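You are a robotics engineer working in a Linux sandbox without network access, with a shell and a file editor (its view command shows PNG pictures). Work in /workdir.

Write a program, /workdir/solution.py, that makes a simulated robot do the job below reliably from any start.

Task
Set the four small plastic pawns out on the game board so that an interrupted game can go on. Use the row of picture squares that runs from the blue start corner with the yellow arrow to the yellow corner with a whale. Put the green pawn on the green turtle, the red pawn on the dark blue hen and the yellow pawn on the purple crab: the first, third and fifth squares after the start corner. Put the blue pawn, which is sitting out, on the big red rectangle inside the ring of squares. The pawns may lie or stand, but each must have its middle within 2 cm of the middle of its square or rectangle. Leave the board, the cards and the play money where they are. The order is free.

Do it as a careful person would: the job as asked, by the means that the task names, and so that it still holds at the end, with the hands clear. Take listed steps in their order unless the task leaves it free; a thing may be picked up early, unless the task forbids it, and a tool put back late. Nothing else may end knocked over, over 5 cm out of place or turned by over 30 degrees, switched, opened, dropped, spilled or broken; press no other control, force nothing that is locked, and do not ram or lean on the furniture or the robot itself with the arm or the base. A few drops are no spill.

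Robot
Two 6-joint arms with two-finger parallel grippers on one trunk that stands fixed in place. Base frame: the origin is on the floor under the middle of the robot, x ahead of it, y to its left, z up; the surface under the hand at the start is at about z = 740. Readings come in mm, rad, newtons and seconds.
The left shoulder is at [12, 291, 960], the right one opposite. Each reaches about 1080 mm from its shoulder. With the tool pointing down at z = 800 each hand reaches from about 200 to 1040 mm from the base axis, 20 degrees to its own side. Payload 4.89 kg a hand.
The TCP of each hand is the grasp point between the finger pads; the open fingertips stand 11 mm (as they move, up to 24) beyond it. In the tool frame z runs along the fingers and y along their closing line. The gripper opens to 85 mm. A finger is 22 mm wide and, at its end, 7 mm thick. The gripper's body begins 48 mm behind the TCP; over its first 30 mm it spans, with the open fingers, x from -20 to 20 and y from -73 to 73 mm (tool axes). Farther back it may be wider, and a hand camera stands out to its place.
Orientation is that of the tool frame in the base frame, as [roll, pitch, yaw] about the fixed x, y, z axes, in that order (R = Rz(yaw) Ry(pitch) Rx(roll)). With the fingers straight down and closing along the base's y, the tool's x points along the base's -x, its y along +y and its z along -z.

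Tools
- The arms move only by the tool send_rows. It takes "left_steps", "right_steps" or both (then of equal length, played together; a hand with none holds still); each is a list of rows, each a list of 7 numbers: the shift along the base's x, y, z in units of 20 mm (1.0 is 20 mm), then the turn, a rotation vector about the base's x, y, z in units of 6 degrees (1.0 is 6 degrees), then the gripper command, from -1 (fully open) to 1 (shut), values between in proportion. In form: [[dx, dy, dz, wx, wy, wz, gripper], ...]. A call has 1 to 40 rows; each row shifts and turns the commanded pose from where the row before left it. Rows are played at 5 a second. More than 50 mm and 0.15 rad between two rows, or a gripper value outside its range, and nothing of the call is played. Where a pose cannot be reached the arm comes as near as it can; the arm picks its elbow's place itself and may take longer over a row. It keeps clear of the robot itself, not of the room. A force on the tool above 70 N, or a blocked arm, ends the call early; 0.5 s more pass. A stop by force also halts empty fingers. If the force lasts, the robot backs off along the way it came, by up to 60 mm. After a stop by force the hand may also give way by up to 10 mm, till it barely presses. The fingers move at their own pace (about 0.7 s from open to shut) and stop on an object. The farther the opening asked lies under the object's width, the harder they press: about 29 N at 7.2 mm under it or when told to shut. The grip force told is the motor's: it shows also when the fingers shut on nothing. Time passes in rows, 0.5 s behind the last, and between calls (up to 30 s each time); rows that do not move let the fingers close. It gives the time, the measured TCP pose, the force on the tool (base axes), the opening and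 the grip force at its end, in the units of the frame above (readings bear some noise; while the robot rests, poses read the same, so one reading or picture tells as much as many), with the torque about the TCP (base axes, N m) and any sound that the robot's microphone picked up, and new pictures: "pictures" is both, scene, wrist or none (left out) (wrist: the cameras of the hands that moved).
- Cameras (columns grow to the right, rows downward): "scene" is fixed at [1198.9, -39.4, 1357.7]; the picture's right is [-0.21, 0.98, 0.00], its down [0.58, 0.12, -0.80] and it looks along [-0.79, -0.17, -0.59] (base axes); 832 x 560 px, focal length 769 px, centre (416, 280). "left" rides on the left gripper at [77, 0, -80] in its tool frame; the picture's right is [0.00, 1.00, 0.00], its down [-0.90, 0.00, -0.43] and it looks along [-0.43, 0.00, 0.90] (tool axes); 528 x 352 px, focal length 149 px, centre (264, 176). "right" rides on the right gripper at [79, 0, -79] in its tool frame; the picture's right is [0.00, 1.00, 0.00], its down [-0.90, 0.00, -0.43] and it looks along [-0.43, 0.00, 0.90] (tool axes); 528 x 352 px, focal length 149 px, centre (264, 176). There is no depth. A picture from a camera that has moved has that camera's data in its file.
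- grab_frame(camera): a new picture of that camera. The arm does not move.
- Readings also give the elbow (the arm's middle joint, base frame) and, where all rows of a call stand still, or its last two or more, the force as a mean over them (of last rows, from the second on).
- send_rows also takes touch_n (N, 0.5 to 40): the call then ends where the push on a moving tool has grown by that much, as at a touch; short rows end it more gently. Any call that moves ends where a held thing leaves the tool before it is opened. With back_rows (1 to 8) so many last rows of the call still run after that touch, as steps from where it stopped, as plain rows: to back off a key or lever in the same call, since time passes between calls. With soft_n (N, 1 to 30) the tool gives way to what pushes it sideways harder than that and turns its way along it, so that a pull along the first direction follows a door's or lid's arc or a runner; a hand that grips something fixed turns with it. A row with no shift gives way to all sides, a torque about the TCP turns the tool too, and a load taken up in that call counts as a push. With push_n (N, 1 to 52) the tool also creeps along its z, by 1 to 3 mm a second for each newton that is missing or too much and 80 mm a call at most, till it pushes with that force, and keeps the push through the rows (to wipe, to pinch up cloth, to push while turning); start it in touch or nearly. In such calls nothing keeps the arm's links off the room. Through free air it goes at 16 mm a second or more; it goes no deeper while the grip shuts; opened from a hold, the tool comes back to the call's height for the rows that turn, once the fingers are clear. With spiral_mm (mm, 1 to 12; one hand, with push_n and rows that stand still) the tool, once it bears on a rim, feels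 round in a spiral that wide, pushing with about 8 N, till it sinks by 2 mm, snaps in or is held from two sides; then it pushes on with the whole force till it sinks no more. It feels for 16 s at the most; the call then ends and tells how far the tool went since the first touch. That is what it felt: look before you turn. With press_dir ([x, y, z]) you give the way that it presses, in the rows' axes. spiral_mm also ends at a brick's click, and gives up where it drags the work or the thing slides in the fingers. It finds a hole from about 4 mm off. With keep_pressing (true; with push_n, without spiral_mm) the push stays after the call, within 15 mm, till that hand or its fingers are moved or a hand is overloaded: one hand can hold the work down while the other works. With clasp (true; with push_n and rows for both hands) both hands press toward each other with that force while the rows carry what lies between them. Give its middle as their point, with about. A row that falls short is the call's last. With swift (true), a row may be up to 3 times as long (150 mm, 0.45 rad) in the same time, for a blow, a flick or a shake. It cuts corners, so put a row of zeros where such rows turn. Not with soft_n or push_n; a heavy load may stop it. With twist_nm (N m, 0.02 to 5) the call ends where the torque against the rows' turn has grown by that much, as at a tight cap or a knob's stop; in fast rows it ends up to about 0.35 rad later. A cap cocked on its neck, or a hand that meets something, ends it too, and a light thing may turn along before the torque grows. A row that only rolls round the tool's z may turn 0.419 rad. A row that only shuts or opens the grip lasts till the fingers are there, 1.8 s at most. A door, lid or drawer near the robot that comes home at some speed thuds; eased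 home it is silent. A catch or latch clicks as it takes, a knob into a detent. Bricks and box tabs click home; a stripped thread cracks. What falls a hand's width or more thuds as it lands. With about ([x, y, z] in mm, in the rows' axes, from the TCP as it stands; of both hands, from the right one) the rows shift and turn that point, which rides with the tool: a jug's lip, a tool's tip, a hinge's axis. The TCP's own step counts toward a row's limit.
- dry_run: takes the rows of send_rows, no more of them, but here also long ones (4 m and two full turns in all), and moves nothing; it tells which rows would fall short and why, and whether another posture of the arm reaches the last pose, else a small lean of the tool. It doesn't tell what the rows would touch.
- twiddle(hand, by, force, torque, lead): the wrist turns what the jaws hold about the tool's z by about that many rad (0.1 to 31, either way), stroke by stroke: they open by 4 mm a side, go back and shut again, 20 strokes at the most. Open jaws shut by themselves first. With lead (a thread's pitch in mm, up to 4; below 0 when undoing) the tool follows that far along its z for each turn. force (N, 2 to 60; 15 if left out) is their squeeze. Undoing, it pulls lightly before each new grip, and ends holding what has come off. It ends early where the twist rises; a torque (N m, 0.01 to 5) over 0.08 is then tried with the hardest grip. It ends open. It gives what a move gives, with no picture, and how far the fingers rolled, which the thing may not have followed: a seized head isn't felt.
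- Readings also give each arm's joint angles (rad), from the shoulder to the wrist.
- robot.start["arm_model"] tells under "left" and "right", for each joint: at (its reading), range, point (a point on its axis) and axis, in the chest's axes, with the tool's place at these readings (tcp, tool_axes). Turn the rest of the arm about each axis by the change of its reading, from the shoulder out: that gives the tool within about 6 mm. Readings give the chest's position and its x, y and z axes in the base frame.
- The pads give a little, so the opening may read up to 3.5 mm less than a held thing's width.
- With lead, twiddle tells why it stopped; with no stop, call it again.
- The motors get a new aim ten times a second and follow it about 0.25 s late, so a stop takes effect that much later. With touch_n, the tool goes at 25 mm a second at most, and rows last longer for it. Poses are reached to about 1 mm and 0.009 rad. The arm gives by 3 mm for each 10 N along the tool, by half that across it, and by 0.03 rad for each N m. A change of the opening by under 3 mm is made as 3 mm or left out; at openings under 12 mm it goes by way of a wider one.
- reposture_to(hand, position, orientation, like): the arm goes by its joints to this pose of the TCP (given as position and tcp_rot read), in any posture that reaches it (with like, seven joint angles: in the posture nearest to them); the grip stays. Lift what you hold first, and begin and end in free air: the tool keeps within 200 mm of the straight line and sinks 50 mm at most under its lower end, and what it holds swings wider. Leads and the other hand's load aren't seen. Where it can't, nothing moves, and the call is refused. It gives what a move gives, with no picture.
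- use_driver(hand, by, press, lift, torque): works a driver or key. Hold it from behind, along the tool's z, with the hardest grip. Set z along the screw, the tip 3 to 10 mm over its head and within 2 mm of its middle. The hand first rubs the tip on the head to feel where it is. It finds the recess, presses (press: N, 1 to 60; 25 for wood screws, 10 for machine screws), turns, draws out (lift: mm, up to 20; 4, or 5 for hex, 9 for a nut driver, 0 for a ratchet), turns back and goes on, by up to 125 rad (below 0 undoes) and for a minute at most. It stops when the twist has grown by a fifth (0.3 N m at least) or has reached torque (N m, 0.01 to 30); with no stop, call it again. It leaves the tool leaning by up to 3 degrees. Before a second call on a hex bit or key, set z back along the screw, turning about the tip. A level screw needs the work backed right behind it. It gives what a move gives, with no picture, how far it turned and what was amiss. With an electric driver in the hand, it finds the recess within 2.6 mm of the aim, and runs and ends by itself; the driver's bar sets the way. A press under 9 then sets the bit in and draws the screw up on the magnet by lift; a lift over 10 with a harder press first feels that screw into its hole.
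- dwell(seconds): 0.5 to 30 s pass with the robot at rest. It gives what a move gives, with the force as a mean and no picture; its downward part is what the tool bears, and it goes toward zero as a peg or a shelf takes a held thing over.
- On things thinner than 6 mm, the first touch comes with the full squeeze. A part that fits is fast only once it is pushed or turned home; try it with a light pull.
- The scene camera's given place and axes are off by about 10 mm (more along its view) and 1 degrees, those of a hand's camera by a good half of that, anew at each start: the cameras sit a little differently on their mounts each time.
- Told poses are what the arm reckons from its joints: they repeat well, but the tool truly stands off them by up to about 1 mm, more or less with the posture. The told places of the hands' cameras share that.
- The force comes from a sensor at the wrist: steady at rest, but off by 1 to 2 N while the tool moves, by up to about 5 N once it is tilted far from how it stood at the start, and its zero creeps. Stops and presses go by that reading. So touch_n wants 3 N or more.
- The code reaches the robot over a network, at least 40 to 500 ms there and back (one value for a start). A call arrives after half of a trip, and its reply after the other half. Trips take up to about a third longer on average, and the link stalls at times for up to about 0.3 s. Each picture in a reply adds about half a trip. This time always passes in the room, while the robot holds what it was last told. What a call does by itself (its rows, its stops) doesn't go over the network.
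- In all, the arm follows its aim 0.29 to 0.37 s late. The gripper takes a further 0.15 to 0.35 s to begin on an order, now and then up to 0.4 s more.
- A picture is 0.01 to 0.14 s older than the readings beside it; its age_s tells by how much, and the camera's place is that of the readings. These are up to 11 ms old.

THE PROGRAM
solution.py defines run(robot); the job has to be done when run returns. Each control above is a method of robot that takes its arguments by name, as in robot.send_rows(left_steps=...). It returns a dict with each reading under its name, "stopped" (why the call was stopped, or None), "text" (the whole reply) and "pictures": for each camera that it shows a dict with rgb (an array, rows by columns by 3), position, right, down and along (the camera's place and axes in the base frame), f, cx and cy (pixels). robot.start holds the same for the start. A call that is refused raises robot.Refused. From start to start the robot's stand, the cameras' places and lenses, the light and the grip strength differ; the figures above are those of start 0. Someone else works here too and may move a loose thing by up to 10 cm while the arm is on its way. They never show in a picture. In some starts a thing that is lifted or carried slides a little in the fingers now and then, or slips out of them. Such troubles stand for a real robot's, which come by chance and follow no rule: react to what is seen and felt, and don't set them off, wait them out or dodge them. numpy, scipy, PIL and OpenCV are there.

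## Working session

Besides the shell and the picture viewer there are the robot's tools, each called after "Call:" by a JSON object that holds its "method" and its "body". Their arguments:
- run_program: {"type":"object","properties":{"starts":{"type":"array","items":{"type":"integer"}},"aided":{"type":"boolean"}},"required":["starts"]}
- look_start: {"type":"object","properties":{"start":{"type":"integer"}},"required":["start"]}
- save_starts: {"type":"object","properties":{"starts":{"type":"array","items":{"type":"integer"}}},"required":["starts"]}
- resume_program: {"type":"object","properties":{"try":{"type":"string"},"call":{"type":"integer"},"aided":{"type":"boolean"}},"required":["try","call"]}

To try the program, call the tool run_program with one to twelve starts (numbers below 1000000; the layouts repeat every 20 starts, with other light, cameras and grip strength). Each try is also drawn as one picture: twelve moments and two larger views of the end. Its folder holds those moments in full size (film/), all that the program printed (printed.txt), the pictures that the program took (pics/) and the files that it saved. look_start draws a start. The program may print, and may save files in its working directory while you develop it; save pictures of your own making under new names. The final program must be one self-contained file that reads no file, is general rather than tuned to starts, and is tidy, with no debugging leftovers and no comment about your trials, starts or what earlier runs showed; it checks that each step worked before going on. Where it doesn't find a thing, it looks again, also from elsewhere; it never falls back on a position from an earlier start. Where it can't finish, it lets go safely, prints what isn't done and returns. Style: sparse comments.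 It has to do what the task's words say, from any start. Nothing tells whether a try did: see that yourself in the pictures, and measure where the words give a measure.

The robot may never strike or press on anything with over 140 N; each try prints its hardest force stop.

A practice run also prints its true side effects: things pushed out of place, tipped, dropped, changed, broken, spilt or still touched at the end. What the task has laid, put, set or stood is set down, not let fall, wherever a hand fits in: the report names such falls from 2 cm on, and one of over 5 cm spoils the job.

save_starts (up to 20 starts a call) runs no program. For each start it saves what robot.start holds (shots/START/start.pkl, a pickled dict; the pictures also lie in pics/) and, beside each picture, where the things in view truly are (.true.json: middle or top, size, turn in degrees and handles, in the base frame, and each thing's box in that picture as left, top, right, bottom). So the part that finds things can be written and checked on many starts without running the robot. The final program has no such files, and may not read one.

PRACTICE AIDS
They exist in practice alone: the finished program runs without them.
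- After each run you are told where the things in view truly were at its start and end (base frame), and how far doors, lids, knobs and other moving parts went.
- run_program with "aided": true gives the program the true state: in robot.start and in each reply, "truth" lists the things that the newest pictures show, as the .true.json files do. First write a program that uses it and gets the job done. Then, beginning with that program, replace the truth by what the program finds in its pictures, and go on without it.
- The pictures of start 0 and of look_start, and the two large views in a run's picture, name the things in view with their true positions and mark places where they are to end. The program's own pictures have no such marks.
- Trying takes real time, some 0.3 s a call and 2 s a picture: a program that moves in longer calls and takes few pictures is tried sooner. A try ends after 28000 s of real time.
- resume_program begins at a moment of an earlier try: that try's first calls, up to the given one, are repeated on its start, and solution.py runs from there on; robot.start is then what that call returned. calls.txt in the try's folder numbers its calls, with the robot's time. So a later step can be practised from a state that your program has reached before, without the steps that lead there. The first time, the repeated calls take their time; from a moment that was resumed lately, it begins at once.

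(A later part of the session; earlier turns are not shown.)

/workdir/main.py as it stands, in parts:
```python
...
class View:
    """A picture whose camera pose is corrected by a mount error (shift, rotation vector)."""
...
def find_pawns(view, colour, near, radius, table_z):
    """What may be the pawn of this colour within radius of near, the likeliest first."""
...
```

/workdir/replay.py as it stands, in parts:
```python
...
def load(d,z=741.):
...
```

Call:
{"method": "run_program", "body": {"starts": [741,842,943,1044,1145,1246]}}

```text
start 741: the program ran to its end; ended at 159 s after 92 calls; force stops 0; side effects: none; picture: runs/016_start741/film.png
truly, at the start (base frame, mm): green pawn middle [755.0, -422.0, 745.0], turned -90.0 degrees; turtle square top [545.0, -177.0, 741.0], turned -90.0 degrees; red pawn middle [630.0, -307.0, 745.0], turned -90.0 degrees; dark blue hen square top [545.0, -96.0, 741.0], turned -90.0 degrees; yellow pawn middle [805.0, -322.0, 745.0], turned -90.0 degrees; purple crab square top [545.0, -12.0, 741.0], turned -90.0 degrees; blue pawn middle [685.0, -362.0, 745.0], turned -90.0 degrees; red card field top [659.0, -125.0, 741.0], turned -90.0 degrees; rule leaflet middle [582.0, -513.0, 740.0], its own corners [[639.0, -560.0, 740.0], [639.0, -548.0, 741.0], [522.0, -543.0, 741.0], [521.0, -554.0, 741.0]], 56% lying open; yellow house token middle [489.0, -546.0, 746.0], turned -116.0 degrees; purple house token middle [506.0, -550.0, 740.0], turned -43.0 degrees; red house token middle [502.0, -555.0, 741.0], turned -110.0 degrees; yellow house token middle [483.0, -541.0, 741.0], turned -146.0 degrees; game bank's top pink play note middle [443.0, -450.0, 742.0], its own corners [[405.0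, -464.0, 744.0], [477.0, -472.0, 743.0], [481.0, -436.0, 743.0], [409.0, -428.0, 743.0]], 100% lying open; pink play note middle [444.0, -446.0, 742.0], its own corners [[409.0, -465.0, 743.0], [480.0, -463.0, 743.0], [479.0, -427.0, 743.0], [407.0, -429.0, 742.0]], 100% lying open; pink play note middle [442.0, -452.0, 741.0], its own corners [[403.0, -462.0, 742.0], [473.0, -477.0, 741.0], [481.0, -442.0, 742.0], [410.0, -427.0, 741.0]], 100% lying open
truly, at the end (base frame, mm): green pawn middle [544.0, -176.0, 746.0], turned -97.0 degrees; turtle square top [545.0, -177.0, 741.0], turned -90.0 degrees; red pawn middle [545.0, -97.0, 746.0], turned -86.0 degrees; dark blue hen square top [545.0, -96.0, 741.0], turned -90.0 degrees; yellow pawn middle [545.0, -11.0, 746.0], turned -140.0 degrees; purple crab square top [545.0, -12.0, 741.0], turned -90.0 degrees; blue pawn middle [658.0, -125.0, 746.0], turned -70.0 degrees; red card field top [659.0, -125.0, 741.0], turned -90.0 degrees; game board middle [671.0, -51.0, 741.0], its own corners [[511.0, 150.0, 740.0], [511.0, -251.0, 743.0], [830.0, -251.0, 746.0], [830.0, 149.0, 749.0]], 100% lying open; crumb middle [870.0, -117.0, 741.0], turned -90.0 degrees; blue-backed brown snail card middle [457.0, -106.0, 744.0], its own corners [[417.0, -91.0, 744.0], [430.0, -139.0, 744.0], [498.0, -121.0, 744.0], [485.0, -73.0, 744.0]], 100% lying open; blue-backed golden pheasant card middle [457.0, -103.0, 745.0], its own corners [[419.0, -83.0, 745.0], [426.0, -133.0, 745.0], [495.0, -123.0, 745.0], [488.0, -73.0, 745.0]], 100% lying open; blue-backed green carp card middle [457.0, -98.0, 745.0], its own corners [[421.0, -75.0, 745.0], [424.0, -125.0, 745.0], [494.0, -121.0, 745.0], [491.0, -71.0, 745.0]], 100%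 lying open; blue-backed grey heron card middle [457.0, -94.0, 744.0], its own corners [[426.0, -64.0, 744.0], [419.0, -114.0, 744.0], [489.0, -124.0, 744.0], [496.0, -74.0, 744.0]], 100% lying open; blue-backed golden carp card middle [454.0, -102.0, 746.0], its own corners [[416.0, -84.0, 746.0], [424.0, -133.0, 746.0], [493.0, -121.0, 746.0], [485.0, -71.0, 746.0]], 100% lying open; blue-backed green snail card middle [455.0, -92.0, 742.0], its own corners [[422.0, -65.0, 742.0], [419.0, -115.0, 742.0], [489.0, -119.0, 742.0], [492.0, -70.0, 742.0]], 100% lying open
yellow pawn, trying again: it is no longer under the hand
yellow pawn: 1.7 mm from the middle of its place
red pawn: 1.1 mm from the middle of its place
green pawn: 1.3 mm from the middle of its place
blue pawn: 0.9 mm from the middle of its place
yellow pawn: 1.5 mm from the middle of its place
red pawn: 0.9 mm from the middle of its place
green pawn: 1.5 mm from the middle of its place
blue pawn: 1.3 mm from the middle of its place
All four pawns are in place.

start 842: the program ran to its end; ended at 154 s after 81 calls; force stops 0; side effects: none; picture: runs/016_start842/film.png
truly, at the start (base frame, mm): green pawn middle [755.0, -372.0, 745.0], turned -90.0 degrees; turtle square top [545.0, -126.0, 741.0], turned -90.0 degrees; red pawn middle [630.0, -257.0, 745.0], turned -90.0 degrees; dark blue hen square top [545.0, -46.0, 741.0], turned -90.0 degrees; yellow pawn middle [805.0, -272.0, 745.0], turned -90.0 degrees; purple crab square top [545.0, 39.0, 741.0], turned -90.0 degrees; blue pawn middle [685.0, -312.0, 745.0], turned -90.0 degrees; red card field top [659.0, -74.0, 741.0], turned -90.0 degrees; pink play note middle [444.0, -396.0, 742.0], its own corners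 [[409.0, -415.0, 743.0], [481.0, -413.0, 743.0], [479.0, -377.0, 743.0], [407.0, -379.0, 742.0]], 100% lying open; game bank's top pink play note middle [443.0, -400.0, 742.0], its own corners [[406.0, -414.0, 744.0], [477.0, -422.0, 743.0], [481.0, -386.0, 743.0], [409.0, -378.0, 743.0]], 100% lying open; game bank's top purple play note middle [444.0, -343.0, 742.0], its own corners [[407.0, -359.0, 742.0], [479.0, -363.0, 744.0], [481.0, -327.0, 743.0], [409.0, -323.0, 744.0]], 100% lying open; purple play note middle [446.0, -340.0, 742.0], its own corners [[407.0, -350.0, 742.0], [477.0, -365.0, 743.0], [485.0, -330.0, 742.0], [415.0, -315.0, 744.0]], 100% lying open; pink play note middle [442.0, -402.0, 741.0], its own corners [[403.0, -412.0, 742.0], [473.0, -427.0, 741.0], [481.0, -392.0, 742.0], [411.0, -377.0, 741.0]], 100% lying open; purple play note middle [443.0, -344.0, 741.0], its own corners [[409.0, -365.0, 742.0], [480.0, -359.0, 742.0], [477.0, -323.0, 741.0], [406.0, -329.0, 742.0]], 100% lying open; pink play note middle [436.0, -398.0, 740.0], its own corners [[399.0, -415.0, 742.0], [471.0, -417.0, 740.0], [473.0, -381.0, 741.0], [401.0, -379.0, 741.0]], 100% lying open; purple play note middle [440.0, -338.0, 740.0], its own corners [[402.0, -352.0, 741.0], [474.0, -360.0, 741.0], [478.0, -324.0, 741.0], [406.0, -316.0, 741.0]], 100% lying open
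truly, at the end (base frame, mm): green pawn middle [545.0, -125.0, 746.0], turned -82.0 degrees; turtle square top [545.0, -126.0, 741.0], turned -90.0 degrees; red pawn middle [544.0, -44.0, 746.0], turned -115.0 degrees; dark blue hen square top [545.0, -46.0, 741.0], turned -90.0 degrees; yellow pawn middle [545.0, 41.0, 746.0], turned -78.0 degrees; purple crab square top [545.0, 39.0, 741.0], turned -90.0 degrees; blue pawn middle [658.0, -73.0, 746.0], turned -126.0 degrees; red card field top [659.0, -74.0, 741.0], turned -90.0 degrees; game board middle [671.0, 0.0, 741.0], its own corners [[511.0, 200.0, 740.0], [511.0, -201.0, 743.0], [830.0, -201.0, 746.0], [830.0, 200.0, 749.0]], 100% lying open; crumb middle [870.0, -67.0, 741.0], turned -90.0 degrees; blue-backed brown snail card middle [458.0, -56.0, 744.0], its own corners [[417.0, -41.0, 744.0], [430.0, -89.0, 744.0], [498.0, -71.0, 744.0], [485.0, -23.0, 744.0]], 100% lying open; blue-backed golden pheasant card middle [457.0, -53.0, 745.0], its own corners [[419.0, -33.0, 745.0], [426.0, -83.0, 745.0], [495.0, -73.0, 745.0], [488.0, -23.0, 745.0]], 100% lying open; blue-backed green carp card middle [458.0, -48.0, 745.0], its own corners [[421.0, -25.0, 745.0], [424.0, -75.0, 745.0], [494.0, -71.0, 745.0], [491.0, -21.0, 745.0]], 100% lying open; blue-backed grey heron card middle [458.0, -44.0, 744.0], its own corners [[426.0, -14.0, 744.0], [419.0, -64.0, 744.0], [489.0, -74.0, 744.0], [496.0, -24.0, 744.0]], 100% lying open; blue-backed golden carp card middle [455.0, -52.0, 746.0], its own corners [[416.0, -33.0, 746.0], [424.0, -83.0, 746.0], [493.0, -71.0, 746.0], [485.0, -21.0, 746.0]], 100% lying open; blue-backed red beetle card middle [456.0, -57.0, 743.0], its own corners [[416.0, -40.0,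 743.0], [426.0, -89.0, 743.0], [495.0, -74.0, 743.0], [485.0, -25.0, 743.0]], 100% lying open
yellow pawn: 2.2 mm from the middle of its place
red pawn: 1.7 mm from the middle of its place
green pawn: 1.1 mm from the middle of its place
blue pawn: 0.9 mm from the middle of its place
yellow pawn: 2.8 mm from the middle of its place
red pawn: 1.4 mm from the middle of its place
green pawn: 1.3 mm from the middle of its place
blue pawn: 1.3 mm from the middle of its place
All four pawns are in place.

start 943: the program ran to its end; ended at 181 s after 85 calls; force stops 0; side effects: none; picture: runs/016_start943/film.png
truly, at the start (base frame, mm): green pawn middle [705.0, -372.0, 745.0], turned -90.0 degrees; turtle square top [495.0, -127.0, 741.0], turned -90.0 degrees; red pawn middle [580.0, -257.0, 745.0], turned -90.0 degrees; dark blue hen square top [495.0, -46.0, 741.0], turned -90.0 degrees; yellow pawn middle [755.0, -272.0, 745.0], turned -90.0 degrees; purple crab square top [495.0, 38.0, 741.0], turned -90.0 degrees; blue pawn middle [635.0, -312.0, 745.0], turned -90.0 degrees; red card field top [609.0, -75.0, 741.0], turned -90.0 degrees; yellow house token middle [439.0, -496.0, 746.0], turned -116.0 degrees; red house token middle [443.0, -497.0, 744.0], turned -38.0 degrees; red house token middle [452.0, -505.0, 741.0], turned -110.0 degrees; purple house token middle [456.0, -500.0, 740.0], turned -43.0 degrees; yellow house token middle [433.0, -491.0, 741.0], turned -146.0 degrees; green house token middle [435.0, -487.0, 740.0], turned -135.0 degrees; red house token middle [436.0, -510.0, 740.0], turned 148.0 degrees; rule leaflet middle [532.0, -463.0, 740.0], its own corners [[589.0, -510.0, 740.0], [589.0, -498.0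, 741.0], [472.0, -493.0, 741.0], [471.0, -504.0, 741.0]], 56% lying open
truly, at the end (base frame, mm): green pawn middle [494.0, -126.0, 746.0], turned -117.0 degrees; turtle square top [495.0, -127.0, 741.0], turned -90.0 degrees; red pawn middle [494.0, -45.0, 746.0], turned -88.0 degrees; dark blue hen square top [495.0, -46.0, 741.0], turned -90.0 degrees; yellow pawn middle [496.0, 39.0, 746.0], turned -71.0 degrees; purple crab square top [495.0, 38.0, 741.0], turned -90.0 degrees; blue pawn middle [607.0, -75.0, 746.0], turned -123.0 degrees; red card field top [609.0, -75.0, 741.0], turned -90.0 degrees; game board middle [621.0, -1.0, 741.0], its own corners [[461.0, 200.0, 740.0], [461.0, -201.0, 743.0], [780.0, -201.0, 746.0], [780.0, 199.0, 749.0]], 100% lying open; crumb middle [820.0, -67.0, 741.0], turned -90.0 degrees; blue-backed brown snail card middle [407.0, -56.0, 744.0], its own corners [[367.0, -41.0, 744.0], [380.0, -89.0, 744.0], [448.0, -71.0, 744.0], [435.0, -23.0, 744.0]], 100% lying open; blue-backed golden pheasant card middle [407.0, -53.0, 745.0], its own corners [[369.0, -33.0, 745.0], [376.0, -83.0, 745.0], [445.0, -73.0, 745.0], [438.0, -23.0, 745.0]], 100% lying open; blue-backed green carp card middle [407.0, -48.0, 745.0], its own corners [[371.0, -25.0, 745.0], [374.0, -75.0, 745.0], [444.0, -71.0, 745.0], [441.0, -21.0, 745.0]], 100% lying open; blue-backed grey heron card middle [407.0, -44.0, 744.0], its own corners [[376.0, -14.0, 744.0], [369.0, -64.0, 744.0], [439.0, -74.0, 744.0], [446.0, -24.0, 744.0]], 100% lying open; blue-backed golden carp card middle [404.0, -52.0, 746.0], its own corners [[366.0, -34.0, 746.0], [374.0, -83.0, 746.0], [443.0, -71.0, 746.0], [435.0, -21.0, 746.0]], 100% lying open; blue-backed red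 beetle card middle [405.0, -57.0, 743.0], its own corners [[366.0, -40.0, 743.0], [376.0, -89.0, 743.0], [445.0, -74.0, 743.0], [435.0, -25.0, 743.0]], 100% lying open
yellow pawn: 2.5 mm from the middle of its place
red pawn: 0.6 mm from the middle of its place
green pawn: 0.1 mm from the middle of its place
blue pawn: 0.5 mm from the middle of its place
yellow pawn: 2.0 mm from the middle of its place
red pawn: 0.9 mm from the middle of its place
green pawn: 0.4 mm from the middle of its place
blue pawn: 0.7 mm from the middle of its place
All four pawns are in place.

start 1044: the program ran to its end; ended at 146 s after 81 calls; force stops 0; side effects: none; picture: runs/016_start1044/film.png
truly, at the start (base frame, mm): green pawn middle [755.0, -422.0, 745.0], turned -90.0 degrees; turtle square top [545.0, -176.0, 741.0], turned -90.0 degrees; red pawn middle [630.0, -307.0, 745.0], turned -90.0 degrees; dark blue hen square top [545.0, -96.0, 741.0], turned -90.0 degrees; yellow pawn middle [805.0, -322.0, 745.0], turned -90.0 degrees; purple crab square top [545.0, -11.0, 741.0], turned -90.0 degrees; blue pawn middle [685.0, -362.0, 745.0], turned -90.0 degrees; red card field top [659.0, -124.0, 741.0], turned -90.0 degrees; game board middle [671.0, -51.0, 741.0], its own corners [[511.0, 150.0, 740.0], [511.0, -251.0, 743.0], [830.0, -251.0, 746.0], [830.0, 150.0, 749.0]], 100% lying open; game bank's top pink play note middle [443.0, -450.0, 742.0], its own corners [[406.0, -464.0, 744.0], [477.0, -472.0, 743.0], [481.0, -436.0, 743.0], [409.0, -428.0, 743.0]], 100% lying open; pink play note middle [444.0, -446.0, 742.0], its own corners [[409.0, -465.0, 743.0], [481.0, -463.0, 743.0], [479.0, -427.0, 743.0], [407.0, -429.0, 742.0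]], 100% lying open; pink play note middle [442.0, -452.0, 741.0], its own corners [[403.0, -462.0, 742.0], [473.0, -477.0, 741.0], [481.0, -442.0, 742.0], [411.0, -427.0, 741.0]], 100% lying open; pink play note middle [436.0, -448.0, 740.0], its own corners [[399.0, -465.0, 742.0], [471.0, -467.0, 740.0], [473.0, -431.0, 741.0], [401.0, -429.0, 741.0]], 100% lying open; green play note middle [440.0, -500.0, 742.0], its own corners [[401.0, -510.0, 743.0], [471.0, -525.0, 742.0], [479.0, -490.0, 744.0], [409.0, -475.0, 742.0]], 100% lying open; green play note middle [436.0, -498.0, 741.0], its own corners [[401.0, -517.0, 741.0], [473.0, -515.0, 741.0], [471.0, -479.0, 741.0], [399.0, -481.0, 742.0]], 100% lying open; green play note middle [438.0, -510.0, 743.0], its own corners [[398.0, -516.0, 744.0], [466.0, -539.0, 742.0], [478.0, -505.0, 746.0], [410.0, -482.0, 745.0]], 100% lying open
truly, at the end (base frame, mm): green pawn middle [544.0, -178.0, 746.0], turned -93.0 degrees; turtle square top [546.0, -177.0, 741.0], turned -90.0 degrees; red pawn middle [545.0, -96.0, 747.0], turned -92.0 degrees; dark blue hen square top [545.0, -97.0, 741.0], turned -90.0 degrees; yellow pawn middle [544.0, -12.0, 746.0], turned -92.0 degrees; purple crab square top [545.0, -12.0, 741.0], turned -90.0 degrees; blue pawn middle [658.0, -124.0, 746.0], turned -80.0 degrees; red card field top [659.0, -124.0, 741.0], turned -90.0 degrees; game board middle [671.0, -51.0, 741.0], its own corners [[511.0, 149.0, 740.0], [512.0, -252.0, 743.0], [830.0, -251.0, 746.0], [829.0, 150.0, 749.0]], 100% lying open; blue-backed brown snail card middle [458.0, -106.0, 744.0], its own corners [[417.0, -91.0, 744.0], [430.0, -139.0, 744.0], [498.0, -121.0, 744.0], [485.0, -73.0, 744.0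]], 100% lying open; blue-backed golden pheasant card middle [457.0, -103.0, 745.0], its own corners [[419.0, -83.0, 745.0], [426.0, -133.0, 745.0], [495.0, -123.0, 745.0], [488.0, -73.0, 745.0]], 100% lying open; blue-backed green carp card middle [458.0, -98.0, 745.0], its own corners [[421.0, -75.0, 745.0], [424.0, -125.0, 745.0], [494.0, -121.0, 745.0], [491.0, -71.0, 745.0]], 100% lying open; blue-backed grey heron card middle [458.0, -94.0, 744.0], its own corners [[426.0, -64.0, 744.0], [419.0, -114.0, 744.0], [489.0, -124.0, 744.0], [496.0, -74.0, 744.0]], 100% lying open; blue-backed golden carp card middle [455.0, -102.0, 746.0], its own corners [[416.0, -83.0, 746.0], [424.0, -133.0, 746.0], [493.0, -121.0, 746.0], [485.0, -71.0, 746.0]], 100% lying open; blue-backed red beetle card middle [456.0, -107.0, 743.0], its own corners [[416.0, -90.0, 743.0], [426.0, -139.0, 743.0], [495.0, -124.0, 743.0], [485.0, -75.0, 743.0]], 100% lying open; blue-backed green snail card middle [456.0, -92.0, 742.0], its own corners [[422.0, -65.0, 742.0], [419.0, -114.0, 742.0], [489.0, -119.0, 742.0], [492.0, -70.0, 742.0]], 100% lying open
yellow pawn: 1.3 mm from the middle of its place
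red pawn: 0.7 mm from the middle of its place
green pawn: 2.0 mm from the middle of its place
blue pawn: 0.2 mm from the middle of its place
yellow pawn: 1.1 mm from the middle of its place
red pawn: 0.3 mm from the middle of its place
green pawn: 1.8 mm from the middle of its place
blue pawn: 0.4 mm from the middle of its place
All four pawns are in place.

start 1145: the program ran to its end; ended at 163 s after 81 calls; force stops 0; side effects: none; picture: runs/016_start1145/film.png
truly, at the start (base frame, mm): green pawn middle [755.0, -372.0, 745.0], turned -90.0 degrees; turtle square top [545.0, -126.0, 741.0], turned -90.0 degrees; red pawn middle [630.0, -257.0, 745.0], turned -90.0 degrees; dark blue hen square top [545.0, -46.0, 741.0], turned -90.0 degrees; yellow pawn middle [805.0, -272.0, 745.0], turned -90.0 degrees; purple crab square top [545.0, 39.0, 741.0], turned -90.0 degrees; blue pawn middle [685.0, -312.0, 745.0], turned -90.0 degrees; red card field top [659.0, -74.0, 741.0], turned -90.0 degrees; game board middle [671.0, -1.0, 741.0], its own corners [[511.0, 200.0, 740.0], [511.0, -201.0, 743.0], [830.0, -201.0, 746.0], [830.0, 200.0, 749.0]], 100% lying open; game bank's top pink play note middle [443.0, -400.0, 742.0], its own corners [[406.0, -414.0, 744.0], [477.0, -422.0, 743.0], [481.0, -386.0, 743.0], [409.0, -378.0, 743.0]], 100% lying open; pink play note middle [444.0, -396.0, 742.0], its own corners [[409.0, -415.0, 743.0], [481.0, -413.0, 743.0], [479.0, -377.0, 743.0], [407.0, -379.0, 742.0]], 100% lying open; pink play note middle [442.0, -402.0, 741.0], its own corners [[403.0, -412.0, 742.0], [473.0, -427.0, 741.0], [481.0, -392.0, 742.0], [411.0, -377.0, 741.0]], 100% lying open; pink play note middle [436.0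, -398.0, 740.0], its own corners [[399.0, -415.0, 742.0], [471.0, -417.0, 740.0], [473.0, -381.0, 741.0], [401.0, -379.0, 741.0]], 100% lying open; game bank's top purple play note middle [444.0, -343.0, 742.0], its own corners [[407.0, -359.0, 742.0], [479.0, -363.0, 744.0], [481.0, -327.0, 743.0], [409.0, -323.0, 744.0]], 100% lying open; purple play note middle [446.0, -340.0, 742.0], its own corners [[407.0, -350.0, 742.0], [477.0, -365.0, 743.0], [485.0, -330.0, 742.0], [415.0, -315.0, 744.0]], 100% lying open; purple play note middle [443.0, -344.0, 741.0], its own corners [[409.0, -365.0, 742.0], [480.0, -359.0, 742.0], [477.0, -323.0, 741.0], [406.0, -329.0, 742.0]], 100% lying open
truly, at the end (base frame, mm): green pawn middle [545.0, -127.0, 746.0], turned -110.0 degrees; turtle square top [545.0, -126.0, 741.0], turned -90.0 degrees; red pawn middle [546.0, -47.0, 746.0], turned -89.0 degrees; dark blue hen square top [545.0, -46.0, 741.0], turned -90.0 degrees; yellow pawn middle [544.0, 37.0, 746.0], turned -92.0 degrees; purple crab square top [545.0, 39.0, 741.0], turned -90.0 degrees; blue pawn middle [660.0, -75.0, 746.0], turned -86.0 degrees; red card field top [659.0, -74.0, 741.0], turned -90.0 degrees; game board middle [671.0, 0.0, 741.0], its own corners [[511.0, 200.0, 740.0], [511.0, -201.0, 743.0], [830.0, -201.0, 746.0], [830.0, 200.0, 749.0]], 100% lying open; blue-backed brown snail card middle [458.0, -56.0, 744.0], its own corners [[417.0, -41.0, 744.0], [430.0, -89.0, 744.0], [498.0, -71.0, 744.0], [485.0, -23.0, 744.0]], 100% lying open; blue-backed golden pheasant card middle [457.0, -53.0, 745.0], its own corners [[419.0, -33.0, 745.0], [426.0, -83.0, 745.0], [495.0, -73.0, 745.0], [488.0, -23.0, 745.0]], 100% lying open; blue-backed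 green carp card middle [458.0, -48.0, 745.0], its own corners [[421.0, -25.0, 745.0], [424.0, -75.0, 745.0], [494.0, -71.0, 745.0], [491.0, -21.0, 745.0]], 100% lying open; blue-backed grey heron card middle [458.0, -44.0, 744.0], its own corners [[426.0, -14.0, 744.0], [419.0, -64.0, 744.0], [489.0, -74.0, 744.0], [496.0, -24.0, 744.0]], 100% lying open; blue-backed golden carp card middle [455.0, -52.0, 746.0], its own corners [[416.0, -33.0, 746.0], [424.0, -83.0, 746.0], [493.0, -71.0, 746.0], [485.0, -21.0, 746.0]], 100% lying open; blue-backed red beetle card middle [456.0, -57.0, 743.0], its own corners [[416.0, -40.0, 743.0], [426.0, -89.0, 743.0], [495.0, -74.0, 743.0], [485.0, -25.0, 743.0]], 100% lying open; blue-backed green snail card middle [456.0, -42.0, 742.0], its own corners [[422.0, -15.0, 742.0], [419.0, -64.0, 742.0], [489.0, -69.0, 742.0], [492.0, -20.0, 742.0]], 100% lying open
yellow pawn: 1.2 mm from the middle of its place
red pawn: 2.0 mm from the middle of its place
green pawn: 0.7 mm from the middle of its place
blue pawn: 1.2 mm from the middle of its place
yellow pawn: 1.6 mm from the middle of its place
red pawn: 2.2 mm from the middle of its place
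green pawn: 0.7 mm from the middle of its place
blue pawn: 1.2 mm from the middle of its place
All four pawns are in place.

start 1246: the program ran to its end; ended at 181 s after 91 calls; force stops 0; side effects: none; picture: runs/016_start1246/film.png
truly, at the start (base frame, mm): green pawn middle [705.0, -372.0, 745.0], turned -90.0 degrees; turtle square top [495.0, -127.0, 741.0], turned -90.0 degrees; red pawn middle [580.0, -257.0, 745.0], turned -90.0 degrees; dark blue hen square top [495.0, -46.0, 741.0], turned -90.0 degrees; yellow pawn middle [755.0, -272.0, 745.0], turned -90.0 degrees; purple crab square top [495.0, 38.0, 741.0], turned -90.0 degrees; blue pawn middle [635.0, -312.0, 745.0], turned -90.0 degrees; red card field top [609.0, -75.0, 741.0], turned -90.0 degrees; rule leaflet middle [532.0, -463.0, 740.0], its own corners [[589.0, -510.0, 740.0], [589.0, -498.0, 741.0], [472.0, -493.0, 741.0], [471.0, -504.0, 741.0]], 56% lying open; purple house token middle [456.0, -500.0, 740.0], turned -43.0 degrees; red house token middle [452.0, -505.0, 741.0], turned -110.0 degrees; yellow house token middle [439.0, -496.0, 746.0], turned -116.0 degrees; red house token middle [443.0, -497.0, 744.0], turned -38.0 degrees; yellow house token middle [433.0, -491.0, 741.0], turned -146.0 degrees; green house token middle [435.0, -487.0, 740.0], turned -135.0 degrees; red house token middle [436.0, -510.0, 740.0], turned 148.0 degrees
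truly, at the end (base frame, mm): green pawn middle [494.0, -128.0, 746.0], turned -120.0 degrees; turtle square top [495.0, -127.0, 741.0], turned -90.0 degrees; red pawn middle [494.0, -48.0, 746.0], turned -107.0 degrees; dark blue hen square top [495.0, -46.0, 741.0], turned -90.0 degrees; yellow pawn middle [495.0, 36.0, 746.0], turned -148.0 degrees; purple crab square top [495.0, 38.0, 741.0], turned -90.0 degrees; blue pawn middle [609.0, -76.0, 747.0], turned -76.0 degrees; red card field top [609.0, -75.0, 741.0], turned -90.0 degrees; game board middle [621.0, -1.0, 741.0], its own corners [[461.0, 200.0, 740.0], [461.0, -201.0, 743.0], [780.0, -201.0, 746.0], [780.0, 199.0, 749.0]], 100% lying open; blue-backed brown snail card middle [407.0, -56.0, 744.0], its own corners [[367.0, -41.0, 744.0], [380.0, -89.0, 744.0], [448.0, -71.0, 744.0], [435.0, -23.0, 744.0]], 100% lying open; blue-backed golden pheasant card middle [407.0, -53.0, 745.0], its own corners [[369.0, -33.0, 745.0], [376.0, -83.0, 745.0], [445.0, -73.0, 745.0], [438.0, -23.0, 745.0]], 100% lying open; blue-backed green carp card middle [407.0, -48.0, 745.0], its own corners [[371.0, -25.0, 745.0], [374.0, -75.0, 745.0], [444.0, -71.0, 745.0], [441.0, -21.0, 745.0]], 100% lying open; blue-backed grey heron card middle [407.0, -44.0, 744.0], its own corners [[376.0, -14.0, 744.0], [369.0, -64.0, 744.0], [439.0, -74.0, 744.0], [446.0, -24.0, 744.0]], 100% lying open; blue-backed golden carp card middle [404.0, -52.0, 746.0], its own corners [[366.0, -34.0, 746.0], [374.0, -83.0, 746.0], [443.0, -71.0, 746.0], [435.0, -21.0, 746.0]], 100% lying open; blue-backed green snail card middle [405.0, -42.0, 742.0], its own corners [[372.0, -15.0, 742.0], [369.0, -65.0, 742.0], [439.0, -69.0, 742.0], [442.0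, -20.0, 742.0]], 100% lying open; blue-backed yellow fish card middle [403.0, -59.0, 742.0], its own corners [[365.0, -39.0, 742.0], [372.0, -89.0, 742.0], [442.0, -79.0, 742.0], [435.0, -29.0, 742.0]], 100% lying open
yellow pawn, trying again: it is no longer under the hand
yellow pawn: 2.2 mm from the middle of its place
red pawn: 1.6 mm from the middle of its place
green pawn: 1.1 mm from the middle of its place
blue pawn: 1.5 mm from the middle of its place
yellow pawn: 2.5 mm from the middle of its place
red pawn: 1.4 mm from the middle of its place
green pawn: 1.0 mm from the middle of its place
blue pawn: 1.3 mm from the middle of its place
All four pawns are in place.
```

```bash
cd /workdir; cat > z5.py <<'E'
from replay import *
for d,col in (('015_start135','red'),('016_start741','yellow'),('016_start1246','yellow'),('016_start943','yellow'),('015_start438','yellow')):
    R,S,b,m=load('runs/'+d); L=[]
    for p in [S[1]]+R[4:14]:
        sc='scene' in p['name']; v=M.View(p,m['scene' if sc else 'right'])
        q=M.find_pawns(v,col,np.array([720.,-280]),200,741)
        if q and q[0].score>.84: L.append(f"{p['name'][:5]}:{q[0].xy.round().astype(int).tolist()}")
    print(d,col,' '.join(L))
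E
python z5.py; cmp main.py solution.py && cmp solution.py runs/016_start1246/solution.py && echo "solution.py is the tested file"; grep -n "open(\|pickle\|truth\|imwrite" solution.py
```

```text
015_start135 red 003_s:[631, -257] 039_r:[629, -257] 042_r:[612, -342] 046_r:[612, -342] 049_r:[612, -341] 051_r:[612, -342] 055_r:[611, -341]
016_start741 yellow 003_s:[806, -325] 020_r:[807, -322] 024_r:[838, -413] 028_r:[838, -411] 032_r:[839, -413] 036_r:[837, -411]
016_start1246 yellow 003_s:[755, -274] 020_r:[756, -273] 024_r:[698, -230] 028_r:[698, -230] 030_r:[698, -230] 033_r:[699, -231] 036_r:[698, -231]
016_start943 yellow 003_s:[755, -273] 022_r:[674, -340] 025_r:[674, -339] 029_r:[673, -339]
015_start438 yellow 003_s:[806, -273] 020_r:[806, -272] 024_r:[807, -272] 034_r:[791, -254] 037_r:[789, -254] 039_r:[789, -254] 043_r:[789, -253]
solution.py is the tested file
```

View /workdir/runs/015_start438/film.png

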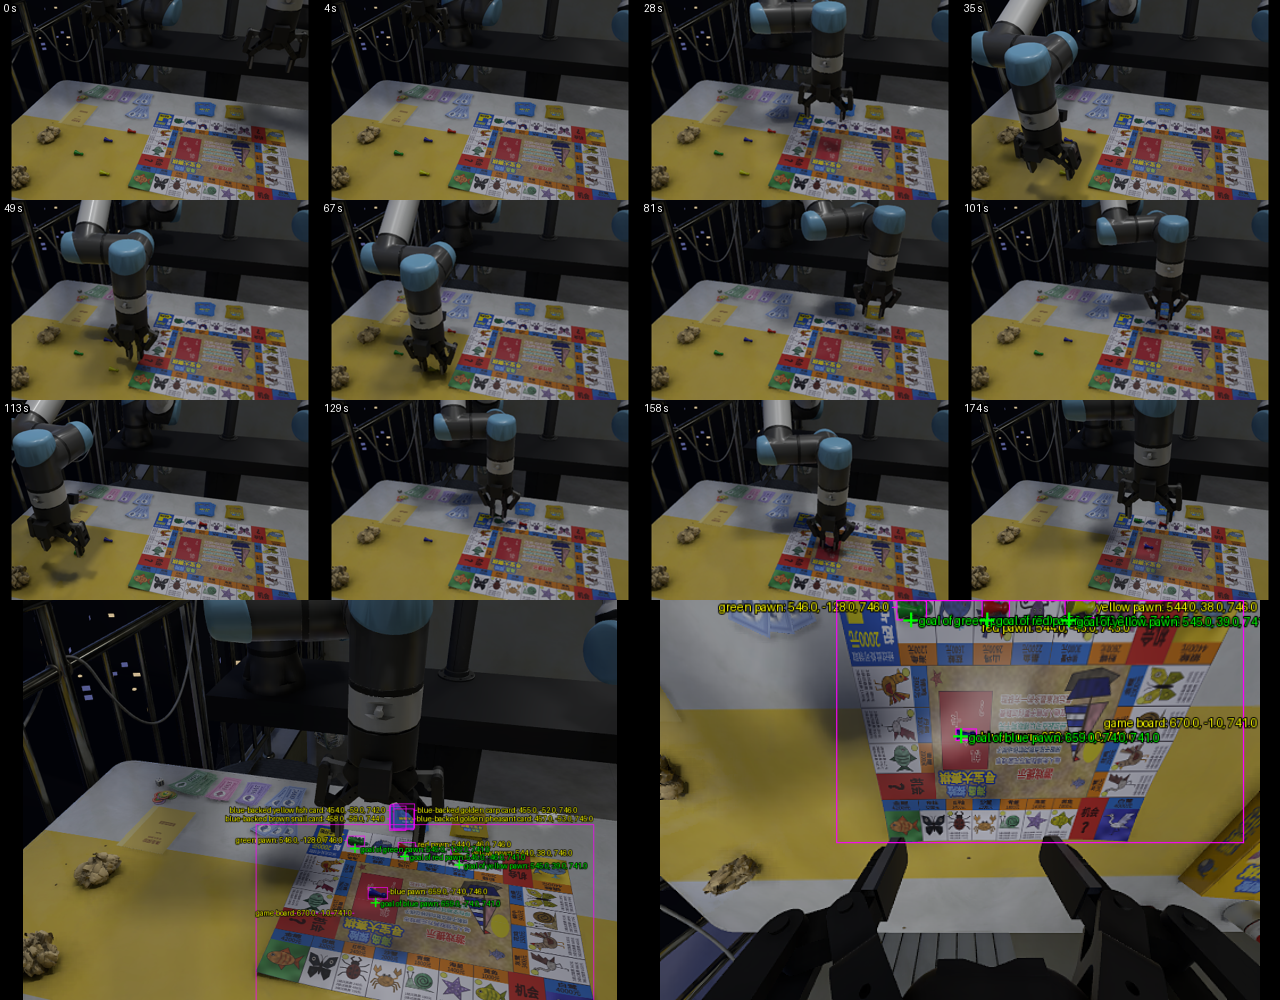

